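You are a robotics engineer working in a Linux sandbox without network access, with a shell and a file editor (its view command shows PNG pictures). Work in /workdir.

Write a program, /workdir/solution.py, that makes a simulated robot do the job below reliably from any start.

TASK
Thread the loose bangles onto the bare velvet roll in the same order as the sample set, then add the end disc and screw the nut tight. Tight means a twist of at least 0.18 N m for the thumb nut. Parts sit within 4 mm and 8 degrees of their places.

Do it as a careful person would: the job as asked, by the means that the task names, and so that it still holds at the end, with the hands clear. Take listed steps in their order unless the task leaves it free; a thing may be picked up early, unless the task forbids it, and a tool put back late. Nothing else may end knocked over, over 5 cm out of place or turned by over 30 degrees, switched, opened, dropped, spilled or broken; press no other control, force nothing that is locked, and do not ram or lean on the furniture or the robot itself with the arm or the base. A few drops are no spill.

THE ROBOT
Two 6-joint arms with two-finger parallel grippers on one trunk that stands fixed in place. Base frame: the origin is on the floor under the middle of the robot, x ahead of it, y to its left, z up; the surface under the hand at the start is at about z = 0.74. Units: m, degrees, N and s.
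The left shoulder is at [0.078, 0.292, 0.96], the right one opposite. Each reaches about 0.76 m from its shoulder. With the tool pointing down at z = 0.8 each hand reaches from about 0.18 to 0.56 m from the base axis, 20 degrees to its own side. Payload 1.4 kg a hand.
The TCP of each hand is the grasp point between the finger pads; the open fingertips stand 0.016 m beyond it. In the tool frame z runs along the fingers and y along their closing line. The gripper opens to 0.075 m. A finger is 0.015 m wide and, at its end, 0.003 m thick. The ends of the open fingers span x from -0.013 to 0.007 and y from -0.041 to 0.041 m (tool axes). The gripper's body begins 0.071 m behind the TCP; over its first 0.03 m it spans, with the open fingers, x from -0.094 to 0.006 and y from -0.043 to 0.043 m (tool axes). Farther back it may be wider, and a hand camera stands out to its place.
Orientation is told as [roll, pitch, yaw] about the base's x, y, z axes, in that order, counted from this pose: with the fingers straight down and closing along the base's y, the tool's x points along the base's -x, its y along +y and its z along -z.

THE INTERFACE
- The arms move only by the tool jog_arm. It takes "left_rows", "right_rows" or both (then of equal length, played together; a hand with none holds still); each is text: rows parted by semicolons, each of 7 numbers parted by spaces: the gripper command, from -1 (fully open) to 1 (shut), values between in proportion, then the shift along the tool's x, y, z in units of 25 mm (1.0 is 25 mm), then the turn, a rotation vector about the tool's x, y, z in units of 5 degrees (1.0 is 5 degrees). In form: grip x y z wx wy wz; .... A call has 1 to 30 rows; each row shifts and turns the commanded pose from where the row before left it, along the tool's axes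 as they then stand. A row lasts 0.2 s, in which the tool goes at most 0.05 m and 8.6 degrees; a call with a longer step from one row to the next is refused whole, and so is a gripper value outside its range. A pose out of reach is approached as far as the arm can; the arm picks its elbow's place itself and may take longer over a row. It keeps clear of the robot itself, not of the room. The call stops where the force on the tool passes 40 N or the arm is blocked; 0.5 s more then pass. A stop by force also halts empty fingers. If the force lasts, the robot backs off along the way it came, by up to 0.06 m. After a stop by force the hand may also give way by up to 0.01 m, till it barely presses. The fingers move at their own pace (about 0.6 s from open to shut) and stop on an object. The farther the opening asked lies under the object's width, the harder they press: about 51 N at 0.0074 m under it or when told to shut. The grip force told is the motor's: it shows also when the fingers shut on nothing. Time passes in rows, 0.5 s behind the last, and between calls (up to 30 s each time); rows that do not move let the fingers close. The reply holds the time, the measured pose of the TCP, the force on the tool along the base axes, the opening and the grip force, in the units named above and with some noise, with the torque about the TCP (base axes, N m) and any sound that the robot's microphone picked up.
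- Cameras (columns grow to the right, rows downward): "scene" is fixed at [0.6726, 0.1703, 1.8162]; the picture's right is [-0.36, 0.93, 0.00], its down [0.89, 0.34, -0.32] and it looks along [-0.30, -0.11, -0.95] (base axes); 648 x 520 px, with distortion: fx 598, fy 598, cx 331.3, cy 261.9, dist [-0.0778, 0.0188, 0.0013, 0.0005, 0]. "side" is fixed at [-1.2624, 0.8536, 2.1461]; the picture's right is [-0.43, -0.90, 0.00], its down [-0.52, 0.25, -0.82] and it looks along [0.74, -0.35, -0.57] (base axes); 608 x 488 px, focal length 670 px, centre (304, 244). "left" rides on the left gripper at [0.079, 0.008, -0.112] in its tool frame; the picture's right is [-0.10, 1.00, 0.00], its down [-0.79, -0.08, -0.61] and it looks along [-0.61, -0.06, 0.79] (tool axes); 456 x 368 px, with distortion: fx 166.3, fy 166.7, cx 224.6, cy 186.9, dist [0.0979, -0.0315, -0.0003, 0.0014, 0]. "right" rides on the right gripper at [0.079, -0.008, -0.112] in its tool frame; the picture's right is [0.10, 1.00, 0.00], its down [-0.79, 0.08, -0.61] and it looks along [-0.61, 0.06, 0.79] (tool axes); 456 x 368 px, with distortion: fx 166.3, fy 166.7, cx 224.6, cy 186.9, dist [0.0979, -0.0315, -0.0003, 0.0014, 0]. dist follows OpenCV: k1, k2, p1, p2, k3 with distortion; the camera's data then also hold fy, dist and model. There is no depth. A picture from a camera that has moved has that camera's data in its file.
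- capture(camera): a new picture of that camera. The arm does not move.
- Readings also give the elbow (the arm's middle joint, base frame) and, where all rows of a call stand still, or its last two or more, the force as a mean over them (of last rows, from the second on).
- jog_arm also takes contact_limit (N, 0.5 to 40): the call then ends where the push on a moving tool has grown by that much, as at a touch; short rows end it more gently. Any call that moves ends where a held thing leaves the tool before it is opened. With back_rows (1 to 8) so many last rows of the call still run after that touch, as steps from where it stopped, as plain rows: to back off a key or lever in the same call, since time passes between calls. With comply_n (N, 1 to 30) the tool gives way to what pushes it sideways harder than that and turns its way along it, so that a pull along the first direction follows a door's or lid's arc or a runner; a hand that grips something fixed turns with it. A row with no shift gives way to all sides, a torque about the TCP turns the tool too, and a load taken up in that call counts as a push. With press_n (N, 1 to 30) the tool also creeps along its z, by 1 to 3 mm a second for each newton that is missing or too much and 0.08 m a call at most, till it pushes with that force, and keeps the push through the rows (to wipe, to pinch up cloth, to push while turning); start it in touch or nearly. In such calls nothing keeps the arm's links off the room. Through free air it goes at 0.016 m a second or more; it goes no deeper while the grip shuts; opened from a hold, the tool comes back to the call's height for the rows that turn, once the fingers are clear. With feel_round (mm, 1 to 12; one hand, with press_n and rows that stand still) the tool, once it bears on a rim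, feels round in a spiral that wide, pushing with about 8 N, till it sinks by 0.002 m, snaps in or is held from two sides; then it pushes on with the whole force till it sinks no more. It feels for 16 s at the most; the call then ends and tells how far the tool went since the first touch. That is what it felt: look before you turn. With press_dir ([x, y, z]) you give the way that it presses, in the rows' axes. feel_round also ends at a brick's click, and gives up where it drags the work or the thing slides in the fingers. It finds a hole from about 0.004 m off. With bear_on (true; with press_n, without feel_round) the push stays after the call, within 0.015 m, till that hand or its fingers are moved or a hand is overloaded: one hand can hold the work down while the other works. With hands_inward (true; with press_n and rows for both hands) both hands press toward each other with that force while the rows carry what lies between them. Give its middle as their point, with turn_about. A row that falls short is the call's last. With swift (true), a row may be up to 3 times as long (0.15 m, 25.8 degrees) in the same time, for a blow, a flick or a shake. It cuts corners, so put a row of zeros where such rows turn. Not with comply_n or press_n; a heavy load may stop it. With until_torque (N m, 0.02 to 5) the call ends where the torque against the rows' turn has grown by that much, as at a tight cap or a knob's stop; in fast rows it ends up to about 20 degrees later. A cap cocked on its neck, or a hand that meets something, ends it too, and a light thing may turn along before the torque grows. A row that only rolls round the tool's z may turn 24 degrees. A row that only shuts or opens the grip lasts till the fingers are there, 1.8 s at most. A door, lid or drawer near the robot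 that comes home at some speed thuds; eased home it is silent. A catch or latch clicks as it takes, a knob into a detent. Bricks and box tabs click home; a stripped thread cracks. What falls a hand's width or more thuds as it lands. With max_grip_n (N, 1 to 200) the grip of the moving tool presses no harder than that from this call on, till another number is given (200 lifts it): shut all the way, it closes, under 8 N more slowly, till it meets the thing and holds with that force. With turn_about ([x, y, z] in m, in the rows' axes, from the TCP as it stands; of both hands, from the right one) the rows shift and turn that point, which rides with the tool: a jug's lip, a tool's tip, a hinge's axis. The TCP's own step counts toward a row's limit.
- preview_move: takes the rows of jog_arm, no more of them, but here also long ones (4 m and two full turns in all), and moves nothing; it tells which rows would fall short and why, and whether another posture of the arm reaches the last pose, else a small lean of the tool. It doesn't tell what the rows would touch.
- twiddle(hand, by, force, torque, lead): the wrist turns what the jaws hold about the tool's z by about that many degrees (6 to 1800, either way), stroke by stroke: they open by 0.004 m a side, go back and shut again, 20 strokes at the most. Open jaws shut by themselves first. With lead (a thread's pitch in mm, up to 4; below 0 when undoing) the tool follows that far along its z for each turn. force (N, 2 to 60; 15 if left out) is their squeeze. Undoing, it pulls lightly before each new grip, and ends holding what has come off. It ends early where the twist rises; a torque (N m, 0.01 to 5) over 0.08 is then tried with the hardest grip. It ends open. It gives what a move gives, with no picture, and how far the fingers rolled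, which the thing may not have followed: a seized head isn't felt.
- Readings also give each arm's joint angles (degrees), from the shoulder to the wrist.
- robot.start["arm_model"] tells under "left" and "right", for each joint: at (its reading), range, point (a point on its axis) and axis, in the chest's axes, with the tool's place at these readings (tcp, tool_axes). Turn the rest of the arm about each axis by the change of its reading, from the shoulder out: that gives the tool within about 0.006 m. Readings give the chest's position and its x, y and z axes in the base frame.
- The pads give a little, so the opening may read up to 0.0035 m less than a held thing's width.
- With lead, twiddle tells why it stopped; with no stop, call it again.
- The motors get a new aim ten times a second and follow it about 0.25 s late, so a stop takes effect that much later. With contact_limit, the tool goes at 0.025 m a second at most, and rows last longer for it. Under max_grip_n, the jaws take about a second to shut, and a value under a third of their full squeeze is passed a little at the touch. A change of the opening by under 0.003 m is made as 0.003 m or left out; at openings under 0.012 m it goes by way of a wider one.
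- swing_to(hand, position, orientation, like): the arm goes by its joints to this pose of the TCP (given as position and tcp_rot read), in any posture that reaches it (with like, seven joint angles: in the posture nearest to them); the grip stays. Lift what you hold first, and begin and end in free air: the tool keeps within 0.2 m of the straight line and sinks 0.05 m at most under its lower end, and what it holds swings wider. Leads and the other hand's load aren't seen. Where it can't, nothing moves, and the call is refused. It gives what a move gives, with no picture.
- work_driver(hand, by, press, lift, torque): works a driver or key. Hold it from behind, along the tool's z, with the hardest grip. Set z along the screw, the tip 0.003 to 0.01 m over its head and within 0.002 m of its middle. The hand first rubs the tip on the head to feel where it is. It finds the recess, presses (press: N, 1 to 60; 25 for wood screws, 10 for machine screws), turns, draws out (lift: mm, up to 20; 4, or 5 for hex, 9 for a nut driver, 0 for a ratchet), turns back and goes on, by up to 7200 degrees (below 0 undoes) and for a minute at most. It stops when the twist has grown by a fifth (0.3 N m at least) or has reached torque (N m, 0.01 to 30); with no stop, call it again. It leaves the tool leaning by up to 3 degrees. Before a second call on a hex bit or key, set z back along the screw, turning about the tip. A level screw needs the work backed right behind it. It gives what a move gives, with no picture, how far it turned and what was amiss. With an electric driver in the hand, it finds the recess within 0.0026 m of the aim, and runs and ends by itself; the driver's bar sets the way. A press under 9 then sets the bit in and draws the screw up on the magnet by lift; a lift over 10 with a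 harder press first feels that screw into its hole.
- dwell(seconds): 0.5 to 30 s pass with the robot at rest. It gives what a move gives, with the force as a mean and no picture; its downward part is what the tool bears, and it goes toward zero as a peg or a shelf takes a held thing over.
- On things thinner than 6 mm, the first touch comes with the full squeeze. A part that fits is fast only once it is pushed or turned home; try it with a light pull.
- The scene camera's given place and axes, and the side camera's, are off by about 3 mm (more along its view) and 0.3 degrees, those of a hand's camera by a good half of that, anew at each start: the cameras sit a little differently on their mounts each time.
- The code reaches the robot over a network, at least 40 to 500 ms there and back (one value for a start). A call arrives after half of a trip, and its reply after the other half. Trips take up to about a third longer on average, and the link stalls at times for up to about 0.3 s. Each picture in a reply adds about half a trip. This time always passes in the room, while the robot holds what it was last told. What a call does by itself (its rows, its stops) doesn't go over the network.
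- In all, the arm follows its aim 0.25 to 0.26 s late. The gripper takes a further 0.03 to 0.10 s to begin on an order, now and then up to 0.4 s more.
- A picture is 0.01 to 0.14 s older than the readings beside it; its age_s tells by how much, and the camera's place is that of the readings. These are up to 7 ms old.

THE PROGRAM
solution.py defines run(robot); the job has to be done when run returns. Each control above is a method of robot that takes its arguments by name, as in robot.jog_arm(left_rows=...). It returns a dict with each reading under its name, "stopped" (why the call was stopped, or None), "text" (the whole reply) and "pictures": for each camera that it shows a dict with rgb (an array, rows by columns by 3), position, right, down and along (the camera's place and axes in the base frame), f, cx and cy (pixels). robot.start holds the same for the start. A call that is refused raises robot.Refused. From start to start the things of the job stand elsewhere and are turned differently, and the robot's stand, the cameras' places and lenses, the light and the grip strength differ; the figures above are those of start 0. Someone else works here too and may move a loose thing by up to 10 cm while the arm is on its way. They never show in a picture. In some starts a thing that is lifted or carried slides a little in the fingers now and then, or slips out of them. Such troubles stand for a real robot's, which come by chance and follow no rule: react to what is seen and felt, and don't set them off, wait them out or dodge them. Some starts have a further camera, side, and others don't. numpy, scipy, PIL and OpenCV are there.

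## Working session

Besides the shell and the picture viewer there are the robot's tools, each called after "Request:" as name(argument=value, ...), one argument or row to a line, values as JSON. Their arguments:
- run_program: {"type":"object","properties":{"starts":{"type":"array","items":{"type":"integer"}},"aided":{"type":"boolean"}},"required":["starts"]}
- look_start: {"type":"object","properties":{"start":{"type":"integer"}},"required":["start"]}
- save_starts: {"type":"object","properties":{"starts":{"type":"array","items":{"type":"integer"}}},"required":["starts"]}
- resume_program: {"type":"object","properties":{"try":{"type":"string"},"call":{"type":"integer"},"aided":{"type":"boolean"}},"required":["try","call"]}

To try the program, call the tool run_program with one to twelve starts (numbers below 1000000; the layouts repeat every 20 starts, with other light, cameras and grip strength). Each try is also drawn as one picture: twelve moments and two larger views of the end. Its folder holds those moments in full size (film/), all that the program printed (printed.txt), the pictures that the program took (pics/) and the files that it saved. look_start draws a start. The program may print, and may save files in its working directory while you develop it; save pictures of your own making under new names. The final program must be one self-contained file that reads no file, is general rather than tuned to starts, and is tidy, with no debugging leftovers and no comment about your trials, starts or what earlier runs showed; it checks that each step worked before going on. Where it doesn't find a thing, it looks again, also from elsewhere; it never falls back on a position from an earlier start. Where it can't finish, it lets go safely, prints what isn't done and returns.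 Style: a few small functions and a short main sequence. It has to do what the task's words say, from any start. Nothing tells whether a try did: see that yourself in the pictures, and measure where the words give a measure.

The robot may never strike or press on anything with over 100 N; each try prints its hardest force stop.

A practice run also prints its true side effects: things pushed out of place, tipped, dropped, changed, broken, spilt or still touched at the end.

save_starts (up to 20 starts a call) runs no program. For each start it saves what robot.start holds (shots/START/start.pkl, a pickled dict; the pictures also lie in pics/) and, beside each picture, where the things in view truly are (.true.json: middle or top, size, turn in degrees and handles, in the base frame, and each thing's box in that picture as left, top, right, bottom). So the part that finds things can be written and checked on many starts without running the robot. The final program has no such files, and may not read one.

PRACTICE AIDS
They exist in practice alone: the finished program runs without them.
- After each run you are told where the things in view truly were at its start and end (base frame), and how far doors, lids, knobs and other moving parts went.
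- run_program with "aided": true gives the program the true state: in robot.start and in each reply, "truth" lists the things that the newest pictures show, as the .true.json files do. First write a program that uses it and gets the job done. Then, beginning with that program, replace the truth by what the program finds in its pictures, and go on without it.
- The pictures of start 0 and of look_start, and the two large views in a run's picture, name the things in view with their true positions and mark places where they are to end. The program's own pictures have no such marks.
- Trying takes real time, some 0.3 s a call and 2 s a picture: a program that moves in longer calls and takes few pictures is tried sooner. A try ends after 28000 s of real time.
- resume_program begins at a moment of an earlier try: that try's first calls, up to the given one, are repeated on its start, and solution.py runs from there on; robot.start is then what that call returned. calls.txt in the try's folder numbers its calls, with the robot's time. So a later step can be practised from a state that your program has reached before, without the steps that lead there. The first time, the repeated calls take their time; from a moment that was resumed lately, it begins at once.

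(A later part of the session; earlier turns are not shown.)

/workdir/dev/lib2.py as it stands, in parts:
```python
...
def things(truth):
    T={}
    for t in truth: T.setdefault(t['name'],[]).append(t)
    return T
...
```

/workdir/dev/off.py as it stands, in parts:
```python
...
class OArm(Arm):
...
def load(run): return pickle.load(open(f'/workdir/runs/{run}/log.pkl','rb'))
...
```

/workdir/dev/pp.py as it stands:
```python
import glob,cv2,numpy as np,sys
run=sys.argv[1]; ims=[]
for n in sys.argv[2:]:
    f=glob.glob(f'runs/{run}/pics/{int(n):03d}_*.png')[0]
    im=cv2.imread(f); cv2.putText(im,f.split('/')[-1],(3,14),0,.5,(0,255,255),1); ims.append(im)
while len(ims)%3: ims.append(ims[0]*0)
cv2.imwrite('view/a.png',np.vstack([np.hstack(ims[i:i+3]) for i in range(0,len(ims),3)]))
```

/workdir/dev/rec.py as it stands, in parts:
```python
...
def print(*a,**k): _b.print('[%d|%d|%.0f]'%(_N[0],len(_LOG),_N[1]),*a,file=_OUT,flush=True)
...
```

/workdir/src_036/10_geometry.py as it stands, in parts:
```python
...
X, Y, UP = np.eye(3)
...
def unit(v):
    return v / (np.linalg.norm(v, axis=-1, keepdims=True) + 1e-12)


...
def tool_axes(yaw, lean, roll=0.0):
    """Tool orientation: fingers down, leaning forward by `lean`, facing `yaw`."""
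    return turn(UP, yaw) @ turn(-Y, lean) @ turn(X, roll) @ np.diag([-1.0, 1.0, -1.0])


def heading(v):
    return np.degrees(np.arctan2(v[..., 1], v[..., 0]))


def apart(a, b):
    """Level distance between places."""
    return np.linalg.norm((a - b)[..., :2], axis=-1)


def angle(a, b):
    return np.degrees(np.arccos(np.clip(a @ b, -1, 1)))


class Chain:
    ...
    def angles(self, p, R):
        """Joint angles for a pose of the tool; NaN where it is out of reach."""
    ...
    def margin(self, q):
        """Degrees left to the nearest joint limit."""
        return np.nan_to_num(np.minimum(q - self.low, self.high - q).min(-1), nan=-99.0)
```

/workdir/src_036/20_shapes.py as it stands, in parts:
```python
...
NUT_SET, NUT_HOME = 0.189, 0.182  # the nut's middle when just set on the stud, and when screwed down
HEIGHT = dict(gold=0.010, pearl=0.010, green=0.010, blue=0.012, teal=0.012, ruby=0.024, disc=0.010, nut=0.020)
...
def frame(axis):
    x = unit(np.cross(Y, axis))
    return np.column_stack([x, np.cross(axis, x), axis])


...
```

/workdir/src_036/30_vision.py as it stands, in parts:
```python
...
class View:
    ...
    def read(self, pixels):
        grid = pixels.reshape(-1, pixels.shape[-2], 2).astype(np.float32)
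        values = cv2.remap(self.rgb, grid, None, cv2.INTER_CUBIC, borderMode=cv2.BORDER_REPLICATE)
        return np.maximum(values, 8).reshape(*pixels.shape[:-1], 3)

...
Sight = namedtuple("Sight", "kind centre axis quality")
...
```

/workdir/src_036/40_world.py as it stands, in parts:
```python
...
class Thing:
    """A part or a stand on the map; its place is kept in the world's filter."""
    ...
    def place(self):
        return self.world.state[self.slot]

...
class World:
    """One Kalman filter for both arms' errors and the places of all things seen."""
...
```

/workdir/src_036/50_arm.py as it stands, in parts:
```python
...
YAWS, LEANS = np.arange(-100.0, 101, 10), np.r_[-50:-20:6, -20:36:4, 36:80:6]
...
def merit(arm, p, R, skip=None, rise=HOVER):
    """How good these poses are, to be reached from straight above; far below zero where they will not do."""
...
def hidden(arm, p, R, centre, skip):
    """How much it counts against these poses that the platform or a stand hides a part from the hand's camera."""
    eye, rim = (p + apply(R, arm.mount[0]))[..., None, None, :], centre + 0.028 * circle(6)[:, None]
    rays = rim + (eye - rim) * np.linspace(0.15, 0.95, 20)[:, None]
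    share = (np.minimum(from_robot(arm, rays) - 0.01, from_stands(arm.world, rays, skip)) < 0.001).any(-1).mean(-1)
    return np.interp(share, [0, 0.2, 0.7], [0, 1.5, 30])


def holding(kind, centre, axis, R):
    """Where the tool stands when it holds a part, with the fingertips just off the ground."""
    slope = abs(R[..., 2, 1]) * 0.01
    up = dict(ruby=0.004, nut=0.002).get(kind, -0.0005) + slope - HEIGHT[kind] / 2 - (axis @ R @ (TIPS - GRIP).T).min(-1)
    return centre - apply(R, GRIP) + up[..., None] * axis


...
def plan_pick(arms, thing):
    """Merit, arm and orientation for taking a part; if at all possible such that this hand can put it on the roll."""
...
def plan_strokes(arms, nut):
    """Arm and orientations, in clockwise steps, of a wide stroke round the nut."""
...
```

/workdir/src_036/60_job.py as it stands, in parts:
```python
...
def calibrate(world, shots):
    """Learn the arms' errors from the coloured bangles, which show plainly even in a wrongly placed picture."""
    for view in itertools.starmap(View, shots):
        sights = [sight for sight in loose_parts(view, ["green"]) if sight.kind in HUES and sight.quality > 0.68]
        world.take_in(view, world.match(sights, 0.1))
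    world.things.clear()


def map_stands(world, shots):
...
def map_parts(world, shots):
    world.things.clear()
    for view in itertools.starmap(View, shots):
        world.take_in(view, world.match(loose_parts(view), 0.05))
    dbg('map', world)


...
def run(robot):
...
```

```bash
cd /workdir && cat dev/g5.py dev/g8.py; grep -h "green" runs/03[2-5]_start8[02]4/out.txt | grep -E "inspect|track|grip|held" | head -30 | cut -c1-170
```

```text
from g2 import *
def dbg(*a): pass
rng=np.random.default_rng(int(sys.argv[1]) if len(sys.argv)>1 else 0)
for n in range(20):
    W,arms,b=world(n,rng); s=''
    if len(W.stands)<2: print(n,'no stands'); continue
    roll=W.stands['roll']; vals=[]; seen={}; t0=time.time()
    for t in W.things:
        val,arm,R=plan_pick(arms,t); lean=np.degrees(np.arcsin(-R[:,0]@t.axis)); vals.append(val)
        if val<-5: s+=' %s(%.2f,%.2f)%.0f'%(t.kind,*t.place[:2],val); continue
        if t.kind=='nut': continue
        key=arm.side[0]+'%.0f'%lean
        if key in seen: continue
        p=holding(t.kind,t.place,t.axis,R); arm.held=Held(t.kind,R.T@(t.place-p),lean)
        v,yaw=plan_carry(arm,roll.place+poised(t.kind)*UP,lean,roll); R=tool_axes(yaw,lean); p=roll.place+ROLL_TOP*UP-R@arm.held.centre
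        o=arm.other; o.q=o.angles(np.array([0.23, 0.45 * o.out, 1.14]), tool_axes(30 * o.out, 45))
        t1=time.time(); w,p2,R2=plan_watch(arm,p,R); eye=p2+R2@o.mount[0]; ray=unit((roll.place-eye)*[1,1,0])
        seen[key]='%s:%.0f/%.0f d%.0f a%.0f o%.0f'%(key,v,w,apart(eye,roll.place)*100,np.degrees(np.arccos(abs(ray@R[:,1]))),angle(ray,unit(R2[:,2]*[1,1,0])))
    print(n,roll.place[:2].round(2),s,'|',' ; '.join(seen.values()),'t %.1f/%.2f'%((t1-t0)/13,time.time()-t1))
from g2 import *
def dbg(*a): pass
rng=np.random.default_rng(int(sys.argv[1])); W,arms,b=world(0,rng); W.things.clear()
W.stands['roll'].put(np.array([.40,-.08,.75])); W.stands['sample'].put(np.array([.48,-.3,.75]))
for tilt,way in((0,0),(20,180),(20,0),(20,90),(20,-90)):
    print('tilt',tilt,'toward',way)
    for x in(.19,.2,.21,.64):
        s=''
        for y in(0,.16,.29,.43):
            c=np.array([x,y,.756]); t=Thing(W,Sight('blue',c,UP,1)); t.tilts=turn(UP,way)@turn(Y,tilt)@UP; W.things[:]=[t]
            v,arm,R=plan_pick(arms,t); s+=' %4.0f%s%-3.0f'%(v,arm.side[0],np.degrees(np.arcsin(-R[:,0]@t.axis)))
            W.state=W.state[:-3]; W.cover=W.cover[:-3,:-3]
        print(x,s.rstrip())
[370|101|890] inspect left green [0.219 0.469 0.746] tilt 0 green q0.74 d (+0.0 +0.1 +0.1) tilt 0 T(-12.6 -2.7 +1.4) tilt 0 
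[373|102|898] track left green [0.219 0.469 0.746] tilt 0 green q0.72 d (-0.3 +0.5 +0.4) tilt 1 T(-12.6 -2.7 +1.4) tilt 0 m1(+0.7 -0.6 -3.1)
[375|103|901] track left green [0.219 0.47  0.747] tilt 0 green q0.70 d (-0.4 -0.1 +0.4) tilt 1 T(-12.7 -2.4 +1.6) tilt 0 m1(+3.2 -0.4 -1.2)
[377|104|904] track left green [0.219 0.47  0.747] tilt 0 green q0.69 d (+0.7 +1.4 -0.4) tilt 1 T(-13.0 -2.4 +1.8) tilt 0 m1(+0.3 +0.2 +0.1)
[382|105|911] held green q0.75 in(-0.9 +0.5 +11.2) L12.0/0 g58.0 T(-11.0 -2.1 +1.5) tilt 1
[486|135|1131] inspect left green [0.19  0.045 0.759] tilt 0 green q0.77 d (-0.2 +0.2 +1.6) tilt 3 T(-12.7 -1.7 +3.0) tilt 0 
[489|136|1139] track left green [0.19  0.045 0.759] tilt 0 green q0.74 d (-0.4 +0.2 +1.0) tilt 2 T(-12.7 -1.7 +3.0) tilt 0 m1(+3.3 -2.2 -0.1)
[491|137|1142] track left green [0.19  0.045 0.759] tilt 0 green q0.70 d (-0.1 -0.0 +0.5) tilt 2 T(-13.0 -1.7 +3.4) tilt 0 m1(+0.8 -0.4 -0.8)
[493|138|1145] track left green [0.19  0.045 0.76 ] tilt 0 green q0.71 d (+0.0 -0.2 +0.4) tilt 2 T(-13.0 -1.7 +3.7) tilt 0 m1(-0.3 -1.4 +0.4)
[499|139|1153] held green q0.75 in(-1.0 +0.4 +10.8) L-19.4/-0 g58.4 T(-11.9 -2.3 +4.3) tilt 1
[511|140|1184] inspect left green [0.243 0.051 0.757] tilt 0 green q0.70 d (+1.4 +0.3 +0.6) tilt 1 T(-13.1 -1.7 +0.7) tilt 0 m3(+1.2 +0.3 +0.1)
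[514|141|1193] track left green [0.243 0.051 0.757] tilt 0 green q0.68 d (-0.8 -1.5 -0.7) tilt 1 T(-13.1 -1.7 +0.7) tilt 0 m1(+0.4 +0.9 -0.7)
[516|142|1196] track left green [0.242 0.051 0.756] tilt 0 green q0.65 d (-0.1 -0.5 -0.2) tilt 1 T(-13.7 -2.5 +0.4) tilt 0 m1(-0.4 -1.0 +0.1)
[518|143|1199] track left green [0.242 0.05  0.756] tilt 0 green q0.64 d (-0.1 -0.1 -0.1) tilt 1 T(-13.8 -2.7 +0.3) tilt 0 m1(-1.8 +0.5 +0.4)
[524|144|1207] held green q0.69 in(-0.2 +0.4 +12.0) L15.9/1 g58.4 T(-11.0 -2.5 +0.6) tilt 1
[244|71|536] inspect left green [0.22  0.471 0.748] tilt 0 green q0.73 d (-0.0 +0.1 +0.1) tilt 0 T(-12.3 -1.3 +2.9) tilt 0 
[247|72|544] track left green [0.22  0.471 0.748] tilt 0 green q0.71 d (-0.4 +0.5 +0.5) tilt 1 T(-12.3 -1.3 +2.9) tilt 0 m1(+1.6 +0.4 -2.0)
[250|73|549] track left green [0.22  0.471 0.748] tilt 0 green q0.71 d (-0.0 -0.0 -0.0) tilt 1 T(-12.5 -1.0 +3.1) tilt 0 m2(+0.1 -0.1 +0.4)
[253|74|553] track left green [0.22  0.471 0.748] tilt 0 green q0.67 d (-0.2 -0.1 +0.2) tilt 1 T(-12.5 -1.0 +3.1) tilt 0 
[259|75|559] held green q0.74 in(-0.2 +1.4 +10.7) L12.3/-1 g57.3 T(-11.7 -0.1 +3.4) tilt 0
[330|97|694] inspect left green [0.189 0.046 0.76 ] tilt 0 green q0.45 d (+0.3 -0.0 +1.5) tilt 0 T(-13.6 -0.8 +4.2) tilt 0 
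[335|98|708] track left green [0.189 0.046 0.76 ] tilt 0 green q0.00 d (+0.0 +0.0 +0.0) tilt 0 T(-13.6 -0.8 +4.2) tilt 0 m1(+2.2 -1.2 -2.0)
[341|99|722] inspect left green [0.19  0.046 0.759] tilt 0 green q0.45 d (+0.5 +0.1 -0.5) tilt 0 T(-12.9 -1.0 +3.1) tilt 0 
[344|100|728] track left green [0.19  0.046 0.759] tilt 0 green q0.39 d (-0.7 -0.6 -0.5) tilt 0 T(-12.9 -1.0 +3.1) tilt 0 m1(+0.8 +0.7 -0.2)
[346|101|730] track left green [0.19  0.046 0.759] tilt 0 green q0.00 d (+0.0 +0.0 +0.0) tilt 0 T(-13.4 -1.5 +2.8) tilt 0 m1(+0.0 +0.7 -1.2)
[353|102|745] inspect left green [0.189 0.047 0.76 ] tilt 0 green q0.77 d (-0.2 +0.3 +1.0) tilt 0 T(-13.5 +0.5 +4.2) tilt 0 
[356|103|752] track left green [0.189 0.047 0.76 ] tilt 0 green q0.72 d (-0.9 -0.5 +1.5) tilt 0 T(-13.5 +0.5 +4.2) tilt 0 m1(+0.5 -1.0 +1.7)
[358|104|755] track left green [0.189 0.047 0.761] tilt 0 green q0.72 d (-0.2 -0.1 +0.4) tilt 1 T(-14.2 +0.0 +5.0) tilt 0 m1(-0.1 +0.4 +0.6)
[361|105|759] track left green [0.189 0.047 0.761] tilt 0 green q0.72 d (+0.1 -0.1 +1.0) tilt 1 T(-14.4 -0.1 +5.2) tilt 0 
[367|106|765] held green q0.79 in(+0.0 +1.6 +11.1) L-20.9/-0 g57.0 T(-12.7 -0.3 +6.6) tilt 3
```

```bash
cd /workdir && cat > dev/fo.py <<'EOF'
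"""offline world from a final-build run: fworld(run) (cached state)"""
from off import *
exec(open('/workdir/src/60_job.py').read())
import json,os
def dbg(*a): pass
def fpics(run):
    out=[]
    for f in sorted(glob.glob(f'/workdir/runs/{run}/pics/*.png'),key=lambda f:int(os.path.basename(f).split('_')[0])):
        n,side=os.path.basename(f)[:-4].split('_')
        if int(n): out.append((int(n),side,f))
    return out
def fpic(f,gap=.075): return dict(json.load(open(f[:-4]+'.json')),rgb=cv2.imread(f)[...,::-1].copy(),gap=gap)
def fworld(run):
    start=pickle.load(open('/workdir/shots/%s/start.pkl'%run.split('start')[1],'rb'))
    W=World(); A={h:OArm(start,h,W) for h in('left','right')}; arms=list(A.values()); arms[0].other,arms[1].other=arms[::-1]
    cache=f'/tmp/fw_{run}.pkl'
    if not os.path.exists(cache):
        shots=[(fpic(f),A[s]) for n,s,f in fpics(run)[:16]]
        calibrate(W,shots); map_stands(W,shots); map_parts(W,shots)
        pickle.dump((W.state[:34],W.cover[:34,:34],[(t.kind,t.place,t.axis,t.votes) for t in list(W.stands.values())+W.things]),open(cache,'wb'))
    st,co,T=pickle.load(open(cache,'rb')); W.state,W.cover,W.things,W.stands=st,co,[],{}
    for k,p,a,votes in T:
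        t=Thing(W,Sight(k,p,a,1)); W.state[t.slot]=p; t.tilts=a; t.votes=votes
        if k in HEIGHT: W.things.append(t)
        else: W.stands[k]=t
    return W,A,arms
if __name__=='__main__':
    W,A,arms=fworld(sys.argv[1])
    for t in list(W.stands.values())+W.things: print(t.kind,t.place,'%.0f'%angle(t.axis,UP))
    print(W.state[:17],W.state[17:34],sep='\n')
EOF
(python3 dev/fo.py 036_start1004 > /tmp/a.txt & python3 dev/fo.py 036_start1003 > /tmp/b.txt; wait; cat /tmp/a.txt /tmp/b.txt)
```

```text
roll [0.3617 0.0763 0.7509] 0
sample [ 0.4328 -0.1426  0.751 ] 0
nut [ 0.3043 -0.0189  0.7598] 0
green [0.218  0.4702 0.7468] 0
blue [0.2885 0.1934 0.7567] 0
disc [0.4287 0.471  0.7433] 0
teal [0.3335 0.415  0.7558] 0
pearl [0.3111 0.3049 0.7569] 0
gold [0.2317 0.2794 0.7562] 0
blue [ 0.2312 -0.0355  0.7576] 0
green [0.1891 0.0465 0.7568] 0
gold [ 0.2222 -0.1286  0.7563] 0
ruby [0.4309 0.2436 0.7581] 0
teal [ 0.193  -0.2226  0.7588] 0
pearl [ 0.3928 -0.2914  0.7521] 8
[-0.0717  0.411   0.1102  1.3034  0.613   0.4279  0.3042  0.0493 -0.003  -0.0024 -0.0007 -0.0012 -0.0001 -0.0005 -0.1222  0.01    0.0115]
[-0.0851  0.3604 -0.1082  3.7462 -0.2321 -3.8131 -0.0276  0.1774  0.0048  0.0034  0.0003  0.0009  0.0002 -0.0011  0.0228  0.0546  0.0178]
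roll [ 0.5248 -0.0648  0.751 ] 0
sample [ 0.5996 -0.2785  0.751 ] 0
blue [0.4944 0.0531 0.7552] 0
green [0.3904 0.2366 0.7555] 0
teal [0.4026 0.3269 0.7454] 0
nut [ 0.4086 -0.0233  0.7596] 0
gold [0.3861 0.0599 0.7542] 0
disc [0.5728 0.2758 0.7549] 0
pearl [0.5219 0.1672 0.7548] 0
ruby [0.5864 0.0669 0.7585] 0
blue [ 0.3557 -0.1363  0.7565] 0
teal [ 0.3453 -0.3799  0.7549] 16
gold [ 0.3743 -0.2346  0.7548] 0
pearl [ 0.4991 -0.3655  0.7554] 0
green [ 0.4978 -0.2702  0.7543] 0
[ 0.0776  0.8287 -0.0127  0.2615  0.3477  2.0899  0.044   0.009   0.002   0.0007  0.0065 -0.0003  0.0014 -0.0002 -0.1918  0.102   0.0476]
[-0.0366  0.4575 -0.0785  1.1352  0.3086  4.5574  0.1491  0.0379  0.0016 -0.0039  0.0057  0.002   0.0012 -0.0009 -0.1004 -0.1263 -0.1154]
```

```bash
cd /workdir && cat > dev/f1.py <<'EOF'
from fo import *
W,A,arms=fworld('036_start1004')
t=min(W.things,key=lambda t:apart(t.place,np.array([.19,.046,0])))
W.things=[x for x in W.things if x is t or x.place[1]<0]
for dx in (0,.002):
  W.state[t.slot[0]]+=dx
  for arm in arms[:1 if dx else 2]:
    R=frame(t.axis)@tool_axes(heading(t.place-arm.chain.shoulder)+YAWS,LEANS[:,None]); p=holding('green',t.place,t.axis,R)
    m=merit(arm,p,R,t); h=hidden(arm,p,R,t.place,t)
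    print(arm.side,'heading %.0f'%heading(t.place-arm.chain.shoulder),'dx',dx); print('    ',' '.join('%5.0f'%y for y in YAWS+heading(t.place-arm.chain.shoulder)))
    for l,a,b in zip(LEANS,m,h):
        if (a>-50).any(): print('%4d'%l,' '.join('%2.0f/%-2.0f'%(x,y) if x>-50 else '  .  ' for x,y in zip(a,b)))
  v,arm,R=plan_pick(arms,t); print(v,arm.side,np.degrees(np.arcsin(-R[:,0]@t.axis)),heading(R[:,1])-90)
EOF
python3 dev/f1.py
```

```text
left heading -63 dx 0
      -163  -153  -143  -133  -123  -113  -103   -93   -83   -73   -63   -53   -43   -33   -23   -13    -3     7    17    27    37
 -32   .     .     .     .     .     .     .     .     .     .     .     .     .     .   -0/9    .     .     .     .     .     .  
 -26   .     .     .     .     .     .     .     .     .     .     .     .     .     .    1/9   1/9    .     .     .     .     .  
 -20   .     .     .     .     .     .     .     .     .     .     .     .     .     .    2/9   2/28   .     .     .     .     .  
 -16   .     .     .     .     .     .     .     .     .     .     .     .     .     .    2/28  3/30  2/30  2/30   .     .     .  
 -12   .     .     .     .     .     .     .     .     .     .     .     .     .     .    3/30  3/30  3/30  3/30  3/30   .     .  
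  -8   .     .     .     .     .     .     .     .     .     .     .     .     .     .    3/30  3/30  2/30  3/30  3/30  2/30   .  
  -4   .     .     .     .     .     .     .     .     .     .     .     .     .     .    3/30  3/30  2/30  2/30  3/30   .     .  
   0   .     .     .     .     .     .     .     .     .     .     .     .     .     .     .    3/30  2/30  2/30  2/30   .     .  
   4   .     .     .     .     .     .     .     .     .     .     .     .     .     .     .     .    2/30  2/30   .     .     .  
right heading 70 dx 0
       -30   -20   -10    -0    10    20    30    40    50    60    70    80    90   100   110   120   130   140   150   160   170
 -16   .     .     .     .     .    3/28   .     .     .     .     .     .     .     .     .     .     .     .     .     .     .  
 -12   .     .     .     .    2/30  3/30   .     .     .     .     .     .     .     .     .     .     .     .     .     .     .  
  -8   .    2/30  2/30  2/30  2/30  3/30   .     .     .     .     .     .     .     .     .     .     .     .     .     .     .  
  -4   .     .    2/30  2/30  2/30   .     .     .     .     .     .     .     .     .     .     .     .     .     .     .     .  
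   0   .     .     .    2/30  2/30   .     .     .     .     .     .     .     .     .     .     .     .     .     .     .     .  
-23.526079387032997 left -8.0 17.023150677661164
left heading -63 dx 0.002
      -163  -153  -143  -133  -123  -113  -103   -93   -83   -73   -63   -53   -43   -33   -23   -13    -3     7    17    27    37
 -32   .     .     .     .     .     .     .     .     .     .     .     .     .   -1/0  -0/9    .     .     .     .     .     .  
 -26   .     .     .     .     .     .     .     .     .     .     .     .     .    0/9   1/9   0/9    .     .     .     .     .  
 -20   .     .     .     .     .     .     .     .     .     .     .     .     .    1/9   2/9   2/9    .     .     .     .     .  
 -16   .     .     .     .     .     .     .     .     .     .     .     .     .    2/28  3/28  3/28  2/30   .     .     .     .  
 -12   .     .     .     .     .     .     .     .     .     .     .     .     .    3/28  3/30  3/30  3/30  2/30   .     .     .  
  -8   .     .     .     .     .     .     .     .     .     .     .     .     .     .    3/30  3/30  2/30  3/30  3/30  3/30   .  
  -4   .     .     .     .     .     .     .     .     .     .     .     .     .     .    3/30  2/30  2/30  2/30  3/30   .     .  
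   0   .     .     .     .     .     .     .     .     .     .     .     .     .     .     .    2/30  2/30  2/30  2/30   .     .  
   4   .     .     .     .     .     .     .     .     .     .     .     .     .     .     .     .    2/30  2/30   .     .     .  
-23.349910165897604 left -8.000000000000002 17.38085701233858
```

```bash
cd /workdir && cat > dev/f2.py <<'EOF'
from fo import *
W,A,arms=fworld('036_start1003'); W.things.clear()
for place in ([.5248,-.0648],[.527,-.065],[.522,-.063],[.53,-.06],[.493,-.16],[.497,-.04],[.468,.083],[.54,-.03],[.55,0]):
    W.state[W.stands['roll'].slot[:2]]=place
    nut=W.stands['roll'].place+NUT_HOME*UP
    v,arm,R=plan_strokes(arms,nut); p=holding('nut',nut,UP,R)
    out=unit((nut-arm.chain.shoulder)*[1,1,0])
    print(place,'%.1f'%v,arm.side,len(R),'lean %.0f'%np.degrees(np.arcsin(-R[0,2,0])),'yaw0 %.0f'%(heading(R[0,:,1])-90-heading(out)))
    for d in (0*UP,.012*UP,.018*UP,.018*UP+.005*out,.025*UP+.005*out): print('     ',(d*1000).round(),arm.chain.margin(arm.angles(p+d,R)).round(0))
EOF
python3 dev/f2.py; grep -h "strokes" runs/03[2-5]_start*/out.txt | cut -c1-80 | awk '{print $3,$4,$5,$6}' | tr '\n' ';' | cut -c1-1500
```

```text
[0.5248, -0.0648] 10.2 right 9 lean 28 yaw0 48
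      [0. 0. 0.] [15. 24. 29. 32. 33. 32. 29. 23. 15.]
      [ 0.  0. 12.] [11. 20. 26. 29. 30. 29. 25. 20. 10.]
      [ 0.  0. 18.] [ 8. 18. 24. 27. 28. 27. 24. 17.  7.]
      [ 4.  2. 18.] [ 2. 14. 21. 24. 25. 24. 21. 14.  1.]
      [ 4.  2. 25.] [-4. 11. 18. 22. 23. 22. 18. 11. -6.]
[0.527, -0.065] 10.0 right 9 lean 28 yaw0 48
      [0. 0. 0.] [14. 23. 28. 31. 32. 31. 28. 22. 13.]
      [ 0.  0. 12.] [ 9. 19. 25. 28. 29. 28. 24. 18.  8.]
      [ 0.  0. 18.] [ 6. 17. 23. 26. 27. 26. 22. 16.  5.]
      [ 4.  2. 18.] [-1. 13. 20. 23. 24. 23. 19. 12. -2.]
      [ 4.  2. 25.] [ -9.  10.  17.  21.  22.  21.  17.   9. -99.]
[0.522, -0.063] 10.3 right 10 lean 32 yaw0 60
      [0. 0. 0.] [12. 25. 33. 39. 42. 42. 41. 38. 33. 24.]
      [ 0.  0. 12.] [ 6. 21. 30. 36. 39. 40. 39. 35. 30. 21.]
      [ 0.  0. 18.] [ 3. 19. 29. 34. 37. 38. 37. 34. 28. 18.]
      [ 4.  2. 18.] [-6. 16. 26. 32. 35. 36. 35. 32. 25. 15.]
      [ 4.  2. 25.] [-99.  13.  24.  30.  33.  34.  33.  30.  23.  12.]
[0.53, -0.06] 9.8 right 9 lean 32 yaw0 48
      [0. 0. 0.] [20. 29. 35. 38. 39. 38. 34. 28. 19.]
      [ 0.  0. 12.] [16. 26. 32. 35. 36. 35. 31. 25. 15.]
      [ 0.  0. 18.] [13. 24. 30. 34. 35. 33. 30. 23. 12.]
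      [ 4.  2. 18.] [ 9. 21. 28. 31. 32. 31. 27. 20.  8.]
      [ 4.  2. 25.] [ 5. 18. 25. 29. 30. 29. 25. 18.  4.]
[0.493, -0.16] 13.2 right 10 lean 8 yaw0 48
      [0. 0. 0.] [ 9. 10. 11. 11. 11. 11. 11. 10.  9.  9.]
      [ 0.  0. 12.] [6. 7. 7. 7. 7. 7. 7. 7. 6. 5.]
      [ 0.  0. 18.] [4. 5. 5. 5. 5. 5. 5. 5. 4. 3.]
      [ 5.  2. 18.] [2. 2. 3. 3. 3. 3. 3. 2. 2. 1.]
      [ 5.  2. 25.] [-1. -1. -0. -0. -0. -0. -0. -1. -1. -1.]
[0.497, -0.04] 10.9 right 10 lean 28 yaw0 -300
      [0. 0. 0.] [13. 24. 31. 35. 38. 38. 38. 35. 30. 23.]
      [ 0.  0. 12.] [ 8. 20. 27. 32. 35. 36. 35. 32. 27. 19.]
      [ 0.  0. 18.] [ 4. 18. 26. 30. 33. 34. 33. 30. 25. 17.]
      [ 4.  3. 18.] [-3. 14. 23. 28. 31. 32. 31. 28. 22. 13.]
      [ 4.  3. 25.] [-99.  11.  20.  26.  29.  30.  29.  26.  20.  10.]
[0.468, 0.083] 13.0 left 10 lean 8 yaw0 48
      [0. 0. 0.] [7. 8. 8. 8. 8. 8. 8. 8. 7. 6.]
      [ 0.  0. 12.] [3. 4. 4. 4. 4. 4. 4. 4. 3. 3.]
      [ 0.  0. 18.] [1. 2. 2. 2. 2. 2. 2. 2. 1. 0.]
      [ 4. -2. 18.] [-2. -1. -2. -3. -3. -3. -2. -1. -2. -2.]
      [ 4. -2. 25.] [ -5.  -8. -12. -99. -99. -99. -12.  -8.  -6.  -5.]
[0.54, -0.03] 7.7 right 7 lean 32 yaw0 36
      [0. 0. 0.] [14. 22. 26. 27. 26. 22. 13.]
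      [ 0.  0. 12.] [ 9. 18. 23. 24. 23. 18.  8.]
      [ 0.  0. 18.] [ 6. 16. 21. 22. 21. 16.  5.]
      [ 4.  2. 18.] [-0. 12. 18. 19. 17. 12. -2.]
      [ 4.  2. 25.] [ -7.   9.  15.  17.  15.   8. -11.]
[0.55, 0] -95.3 left 5 lean 32 yaw0 24
      [0. 0. 0.] [ 4. 11. 13. 11.  4.]
      [ 0.  0. 12.] [-5.  6.  8.  6. -4.]
      [ 0.  0. 18.] [-99.   2.   5.   2. -99.]
      [ 4. -3. 18.] [-99.  -7.  -2.  -7. -99.]
      [ 4. -3. 25.] [-99. -99. -11. -99. -99.]
13.294 right 10 8.0;14.44 left 10 -0.0;10.214 right 9 28.0;14.739 left 10 -0.0;13.08 right 10 8.0;14.457 left 10 -0.0;12.804 right 10 12.0;10.69 right 10 32.0;14.465 right 10 -0.0;13.251 left 10 8.0;14.011 right 10 4.0;14.039 right 10 4.0;14.747 right 10 -0.0;11.276 right 10 24.0;14.473 left 10 -0.0;14.372 left 10 -0.0;13.267 left 10 8.0;14.739 left 10 -0.0;13.961 right 10 4.0;14.609 right 10 -0.0;14.438 left 10 -0.0;9.752 right 9 32.0;13.034 right 10 8.0;10.665 right 10 32.0;14.519 right 10 -0.0;14.461 right 10 -0.0;14.44 right 10 -0.0;
```

```bash
cd /workdir && grep -n "'twist'\|'nut'\|'tight'\|'stroke" -A4 dev/dbg.py | cut -c1-220 | head -40; for r in 035_start823 035_start830 035_start827; do grep -A8 "strokes" runs/$r/out.txt | cut -c1-330; grep -i "tight" runs/$r/out.txt | cut -c1-600; done
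```

```text
64:    elif what=='stroke':
65:        roll,nut=a[1:]; _item(N,stand(*v.arm.world.stack),*roll[1:3]); t=_true('nut',nut); r=_true('bare',nut); _G['s']='stroke q%.2f'%roll.quality+(' z%.3f %4.0f roll %s %4.0f/%d'%(t['centre'][2],t['yaw'],r['centre']
66:    elif what=='twist':
67-        arm,p,R,idle=a; here,tool=arm.true(arm.q); _G.setdefault('tw',[]).append((arm.reply['torque'][2],*((here+tool@GRIP-p-R@GRIP)*1000),*np.subtract(arm.reply['force'],idle)))
68:    elif what=='nut':
69-        W=np.array(_G.pop('tw')); _EXTRA.append(W); print(_G.pop('s','dry'),'tw',' '.join('%3.0f'%x for x in W[:,0]*100),'| off %+.1f %+.1f %+.1f max %.1f f %+.1f %+.1f %.0f max %.1f'%(*W[:,1:4].mean(0),np.hypot(*W[:,
70:    elif what=='tight':
71-        s=a[0]; print('tight after %.1f turns'%(len(s.free)*s.share))
72-        if _AIDED: s.places(); print(_G.pop('s'))
73-        if globals().get('SPIN'): free=s.free; s.free=[[9]*12]*5; s.turn(); s.free=free; s.places(); print(_G.pop('s'))
74-    elif what!='pic': print(what,*(np.round(x,3) if isinstance(x,(float,np.ndarray)) else x for x in a))
[943|255|1910] strokes 9.752 right 9 32.0
[956|256|1928] stroke q0.62 z0.940 -117 roll [0.529, -0.066]  -89/0 tw   2   1   1   3   0   4   3   3   3 | off +0.3 -1.4 -7.2 max 2.5 f +0.4 -0.2 0 max 5.2 
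[969|257|1953] stroke q0.63 z0.940 -117 roll [0.529, -0.066]  -89/0 tw   0   2  -3   5   1   4   4   5   2 | off +0.1 -0.1 -3.2 max 1.3 f +0.6 -0.1 0 max 4.7 
[982|258|1977] stroke q0.62 z0.940 -117 roll [0.529, -0.066]  -89/0 tw  -2   1   3   3   3   5   2   2   3 | off -0.5 +0.0 -1.0 max 1.5 f +0.3 -0.0 -1 max 3.7 
[998|259|2005] stroke q0.63 z0.940 -117 roll [0.529, -0.066]  -89/0 tw   4   5   5   4   8   9   8   3   2 | off -0.3 +2.3 -4.5 max 3.4 f -1.6 -0.3 6 max 4.8 rise 0.00
[1016|260|2037] stroke q0.66 z0.940  144 roll [0.529, -0.066]  -89/0 tw   1   2   8   9   5   5   4   8   8 | off -1.2 +2.0 -5.2 max 3.6 f -1.0 +0.0 6 max 3.5 rise 0.00
[1036|261|2074] stroke q0.65 z0.940   52 roll [0.529, -0.066]  -90/0 tw   2   8   3   6   8   5   7   6   4 | off -2.0 +2.1 -2.4 max 4.1 f -1.1 -0.3 6 max 4.6 rise 0.00
[1054|262|2105] stroke q0.65 z0.939  -39 roll [0.53, -0.066]  -90/0 tw   8   6   4   5  10   4   3   2   8 | off -1.5 +2.5 -4.3 max 3.5 f -0.8 -0.1 6 max 3.7 rise 0.06
[1073|263|2139] stroke q0.65 z0.939 -132 roll [0.53, -0.066]  -90/0 tw  -1   6  10   5   5   4   2   5   3 | off -0.2 +2.5 +0.2 max 3.9 f -1.2 -0.1 7 max 3.9 rise 0.06
[1414|282|2752] tight after 5.9 turns
[1415|283|2752] The set is threaded and the nut is tight.
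[780|216|1689] strokes 10.665 right 10 32.0
[794|217|1711] stroke q0.63 z0.940  -22 roll [0.525, -0.076]  -90/0 tw  -1   0   2   4  -1  -1   2   0   4  -2 | off +0.1 -1.3 -8.0 max 2.5 f +0.7 -0.3 0 max 3.9 
[808|218|1741] stroke q0.63 z0.940  -22 roll [0.525, -0.076]  -90/0 tw   1   2   4   3   3   2   4  -1   6   7 | off -0.0 -0.4 -2.5 max 1.3 f +0.5 -0.1 0 max 3.8 
[822|219|1770] stroke q0.61 z0.940  -22 roll [0.525, -0.076]  -90/0 tw  -1   3   2   3   2   4   0   3   0   0 | off -0.3 +0.5 +0.1 max 1.8 f +0.8 -0.3 0 max 4.4 
[838|220|1802] stroke q0.64 z0.940  -22 roll [0.525, -0.076]  -90/0 tw   3   6   2   2   8   2   8   2   4   3 | off -0.9 +1.1 -3.6 max 3.0 f -2.6 -0.5 6 max 5.9 rise 0.00
[856|221|1838] stroke q0.64 z0.940 -128 roll [0.525, -0.076]  -90/0 tw   8   4   5   7   7   2   3   4   4   3 | off -0.9 +1.8 -4.0 max 3.6 f -1.6 +0.1 6 max 5.9 rise 0.00
[874|222|1874] stroke q0.60 z0.940  122 roll [0.525, -0.076]  -90/0 tw   1   3   5   8   1   5   1   7   8   2 | off -0.3 +2.0 -3.2 max 3.7 f -2.1 -0.5 6 max 5.3 rise 0.00
[893|223|1911] stroke q0.61 z0.940  122 roll [0.526, -0.075]  -90/0 tw   3   9   3   3   8   7   2   4   5   3 | off -1.1 +2.8 -4.4 max 4.1 f -1.6 -0.5 6 max 4.3 rise 0.05
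[911|224|1947] stroke q0.61 z0.939  -96 roll [0.526, -0.075]  -91/0 tw   5   2   9  10   5   2   2   6   3   3 | off -1.1 +2.5 -4.4 max 3.9 f -1.8 -0.7 6 max 5.6 rise 0.05
[1209|240|2547] tight after 5.7 turns
[1210|241|2547] The set is threaded and the nut is tight.
[879|249|1982] strokes 13.034 right 10 8.0
[893|250|2002] stroke q0.65 z0.940   47 roll [0.495, -0.164]  151/0 tw   2  -2   1  -1   7  -1   1   1   2  -1 | off -0.5 +1.9 -4.5 max 3.2 f -0.7 +0.1 -0 max 4.5 
[906|251|2023] stroke q0.63 z0.940   47 roll [0.495, -0.164]  151/0 tw  -1   0  -3   5   0   1   3  -3   5   4 | off +1.1 +0.4 -2.2 max 4.7 f +0.3 +0.3 -0 max 4.9 
[919|252|2044] stroke q0.63 z0.940   47 roll [0.495, -0.164]  151/0 tw  -5   2  -2  -1   1   3  -1   2   2   5 | off -1.6 -0.2 +0.4 max 4.4 f +0.0 +0.0 -0 max 4.1 
[936|253|2073] stroke q0.59 z0.940   47 roll [0.495, -0.164]  151/0 tw  -4   3   5   6   4   4   2   3   6   5 | off +1.2 -1.6 -3.5 max 2.5 f +0.8 +0.2 7 max 5.9 rise 0.00
[953|254|2100] stroke q0.65 z0.940  -58 roll [0.495, -0.164]  151/0 tw   1   5   3   7   3   7   4   3   3   3 | off +1.1 -2.0 -4.8 max 2.7 f +0.5 +0.0 6 max 5.2 rise 0.00
[971|255|2129] stroke q0.63 z0.940 -170 roll [0.495, -0.165]  151/0 tw  -4   1   7   2   6   4   4   6   1   5 | off +0.5 -1.8 -2.4 max 2.2 f +0.3 +0.2 7 max 4.6 rise 0.00
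[988|256|2157] stroke q0.65 z0.940 -170 roll [0.495, -0.165]  151/0 tw   3   4   5   8   3   8   3   7   5   4 | off +1.2 -1.7 -0.3 max 2.7 f +0.7 +0.3 8 max 3.1 rise 0.07
[1005|257|2185] stroke q0.64 z0.939  -27 roll [0.495, -0.165]  151/0 tw   3   4   4   6   6   2   6   8   2   6 | off +1.6 -1.8 -2.6 max 3.1 f +1.2 +0.5 8 max 5.1 rise 0.04
[1278|273|2642] tight after 5.7 turns
[1279|274|2642] The set is threaded and the nut is tight.
```

```bash
cd /workdir && for s in 1006 1007; do echo $s; python3 - <<EOF
L=[l.split() for l in open('runs/036_start$s/calls.txt')]
import re
s=''.join(dict(jog_arm='j',capture='C',swing_to='S')[l[3]] for l in L)
for i in range(0,len(s),150): print(i+1,L[i][1],s[i:i+150])
EOF
done
```

```text
1006
1 6.8 jjjjjSCjSCjSCjSCjSCjSCjSCjSCjjjSCjSCjSCjSCjSCjSCjSCjSCjSjCjSjCjjjjSjCjjCjjCjjCjjjjjCjSjjSjCCjCCjjCCjjCjjjSjCjjjCjCjjCjjjjjSjCjjCjjCjjCjjjjjCjjSjjjSjCC
151 419.0 jCCjjjCCjjCjjjSjCjjCjCjjCjjjjjCjSjjjSjCCjjjCCjjjCCjjCjjjSjCjjCjCjjCjjjjCjSjjjSjCCjCCjjjjjCCjjCjjjjSjCjjCjCjjCjjjjjCjjSjjSjCCjjCCjjjjjCCjjCjjjSjCjjCjjj
301 775.4 CjjCjjjjjCjSjjSjCCjjCCjCCjCCjjCjjjSjCjjCjCjjCjjjjCjjSjjjSjCCjCCjjjjjCCjjCjjjjSjCjjjjSjjCjCjjCjjjjjCjjSjjjjjjjSjCjjCjCjjCjjjjjCjSjjjSjCCjjCCjjjjjCCjjCj
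451 1120.7 jjSjCjjCjCjjCjjjjCjjSjjjSjCCjCCjjjjjCCjjCjjjjSjCjjCjCjjCjjjjjCjjSjjSjCCjjjCCjjjCCjjCjjjjSjCjjCjjCjjCjjjjjCjSjjjSjCCjjCCjjjjjjCCjjjjjjCCjjjjjjCCjjCCjjj
601 1475.3 CCjCCjjjjjjCCjCCjjjjjjjjjjjSjjjjjjjjjjjSjCjjjjSjCjjjCjjjjjjjjjjjjjjjSjCjjjjSjCjjjjjjCjjjjjjjjjjjjjjjSjCjjjjSjCjCjjjjjjjjjjjjjjjSjCjjjjSjCjjjCjjjjjjjjj
751 1888.2 jjjjjjjSjCjjjjSjCjCjjjjjjjjjjjjjjjjSjCjjjjSjCjjjjjjCjjjjjjjjjjjjjjSjCjjjjSjCjCjjjjjjjjjjjjjjSjCjjjjSjCjjjjjCjjjjjjjjjjjjjjjjSjCjSjjCjjCjjCjjjjjCjjSjjj
901 2298.1 jjjjjjjSjCjjCjCjjCjjjjCjSjjjSjCCjjCCjjjCCjjCjjjSjCjjjjCjjjjjjjjjjjjjjjjSjCjSjCjjjCjjjjjjjjjjjjjjjjjjjjjjjSjCjSjCjjjCjjjjjjjjjjjjSjCjSjCjjCjjjjjjjjjjjj
1051 2654.9 jjjSjCjSjCjjjjjCjjjjjjjjjjjjjjSjCjSjCjjjjjjCjjjjjjjjjjjjjjjjjjjjjjjSjCjSjCjjCjjjjjjjjjjjjjjjjjjjjjjSjCjSjCjjjjCjjjjjjjjjjjjjjjjjjjjjjSjCjjSjjCjjjCjjCj
1201 2996.1 jjjCjjSjjSjCCjCCjjjjjjCCjjCjjjSjCjjCjCjjCjjjCjjSjjSjCCjjjCCjjjjjjCCjjjCjjjSjCjjjjSjjCjjCjjCjjjCjSjCjjjCjCjjjjjjCjjjjCjjjjSjCjSjCjjjjSjjCjCjjCjjjCjSjCj
1351 3359.3 jCjjjjjjCjCjjjjjCjCjjjjjjjSjCjSjCjSjjCjjjjjjjjjjjjCjjjjjjjjjjjjCjjjjjjjjjjjjCjjjjjjjjjjjjjjjjCjjjjjjjjjjjjjjjjjjjCjjjjjjjjjjjjjjjjCjjjjjjjjjjjjjjjjCjj
1501 3654.3 jjjjjjjjjjjjjjCjjjjjjjjjjjjjjjjCjjjjjjjjjjjjjjjjCjjjjjjjjjjjjjjjjjjCjjjjjjjjjjjjjjjjjjCjjjjjjjjjjjjjjjjCjjjjjjjjjjjjjjjjCjjjjjjjjjjjjjjjjCjjjjjjjjjjjj
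1651 3915.9 jjjjCjjjjjjjjjjjjjjjjCjjjjjjjjjjjjjjjjCjjjjjjjjjjjjjjjjjjCjjjjjjjjjjjjjjjjjjCjjjjjjjjjjjjjjjjjCjjjjjjjjjjjjjjjjjjjCjjjjjjjjjjjjjjjjjjjCjjjjjjjjjjCjjjj
1801 4194.1 jjjjjjjjj
1007
1 6.7 jjjjSCjSCjSCjSCjSCjSCjSCjSCjjjSCjSCjSCjSCjSCjSCjSCjSCjSjCjSjCjjSjCjjCjjjCjjCjjjjjCjSjjjSjCCjjCCjjjjjjCCjjjjjjCCjjjjjjCCjjjjjjCCjjCCjjCjjjSjCjjjCjCjjCj
151 350.0 jjjCjjjjjSjCjjCjjCjjCjjjjCjjSjjjjjjjjjjSjCjjCjCjjCjjjjCjSjjjSjCCjjCCjCCjjCjjjSjCjjCjCjjCjjjjCjSjjjSjCCjjCCjjjjjjCCjjjjjjCCjjCjjjSjCjjjCjCjjCjjjjjjCjjS
301 670.2 jjjSjCCjjCCjjjjjjCCjjCCjjCjjjSjCjjCjCjjCjjjjCjjSjjjSjCCjjCCjjjjjjCCjjCCjjCjjjSjCjjCjCjjCjjjjCjjSjjjSjCCjjCCjjjjjjCCjjjCCjjCCjjCjjjSjCjjjjjjCjjjjjjjjjj
451 965.0 jjjjjjjjSjCjjjSjCjjCjjjCjjCjjjjCjjSjjjjjjjjjjSjCjjCjCjjCjjjjCjjjSjCjjCjCjjCjjjjjCjjSjjjSjCCjjCCjjjjjjCCjCCjjjjjjCCjjjjjCCjjCjjjSjCjjCjCjjCjjjjCjjjSjCj
601 1283.1 jCjCjjCjjjjjCjjSjjjSjCCjjCCjjjjjjCCjjjjjjCCjjjjjjCCjjCjjjSjCjjCjjCjjCjjjjCjSjjjSjCCjjCCjjjjjjCCjjjCCjjCjjjjSjCjjCjCjjCjjjjjCjjSjjjSjCCjCCjjjjjjCCjjjjj
751 1585.8 jCCjjjjjjCCjCCjjCjjjSjCjjCjCjjCjjjjjCjjSjjjSjCCjjCCjjjjjjCCjjCjjjSjCjCjjjjjjjjjjjjjjjSjCjjjjSjCjjCjjjCjjCjjjCjSjjjjjjjjjjSjCjjCjCjjCjjjCjSjjjSjCCjCCjj
901 1906.8 jjjjCCjjjjjjCCjjjjSjjjSjCCjCCjjjjjjCCjCCjjjCjjjSjCjjCjjCjjCjjjjCjjjjSjCjjCjCjjCjjjCjjSjCjjCjjjjjjCjCjjjjSjCjSjCjjCjjjjjjjjjjjjCjjjjjjjjjjjjCjjjjjjjjjj
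1051 2178.3 jjCjjjjjjjjjjjjjjjjjCjjjjjjjjjjjjjjjjCjjjjjjjjjjjjjjjjjCjjjjjjjjjjjjjjjjjjjCjjjjjjjjjjjjjjjjCjjjjjjjjjjjjjjjjCjjjjjjjjjjjjjjjjjjjCjjjjjjjjjjjjjjjjCjjj
1201 2410.0 jjjjjjjjjjjjjjjCjjjjjjjjjjjjjjjjCjjjjjjjjjjjjjjjjCjjjjjjjjjjjjjjjjCjjjjjjjjjjjjjjjjCjjjjjjjjjjjjjjjjjjjjjCjjjjjjjjjjjjjjjjjCjjjjjjjjjjjjjjjjCjjjjjjjjj
1351 2639.5 jjjjjjjCjjjjjjjjjjjjjjjjjjjSjjjSjjCjjjjjjjjjjjjjjjjjCjjjjjjjjjjjjjjjjjjjCjjjjjjjjjjjjj
```

```bash
cd /workdir && rm -f view/*.png && python3 - <<'EOF'
import glob,os,cv2,numpy as np
run='036_start1006'
F=sorted(glob.glob(f'runs/{run}/pics/*.png'),key=lambda f:int(os.path.basename(f).split('_')[0])); F=[f for f in F if not os.path.basename(f).startswith('000')]
L=[l.split() for l in open(f'runs/{run}/calls.txt')]; C=[int(l[0]) for l in L if l[3]=='capture']
print(len(F),len(C))
print([(c,os.path.basename(f)[:-4]) for c,f in zip(C,F) if 560<c<720 or 900<c<990])
EOF
```

```text
311 311
[(564, '620_right'), (565, '621_left'), (568, '625_right'), (569, '626_left'), (576, '633_right'), (577, '634_left'), (584, '641_right'), (585, '642_left'), (592, '649_right'), (593, '650_left'), (596, '653_right'), (597, '654_left'), (601, '658_right'), (602, '659_left'), (604, '662_right'), (605, '663_left'), (612, '670_right'), (613, '671_left'), (615, '673_right'), (616, '674_left'), (642, '701_left'), (649, '708_right'), (653, '712_right'), (671, '731_left'), (678, '738_right'), (685, '745_right'), (703, '764_left'), (710, '771_right'), (712, '773_right'), (910, '976_right'), (913, '979_right'), (915, '981_right'), (918, '984_right'), (923, '989_right'), (931, '998_right'), (932, '999_left'), (935, '1002_right'), (936, '1003_left'), (940, '1007_right'), (941, '1008_left'), (944, '1011_left'), (950, '1017_left'), (955, '1022_left'), (974, '1041_left'), (978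, '1045_left'), (982, '1049_left')]
```

```bash
cd /workdir && rm -f view/*.png && python3 dev/pp.py 036_start1006 633 634 674 701 712 731 1008 1011 1022
```

```text
(no output)
```

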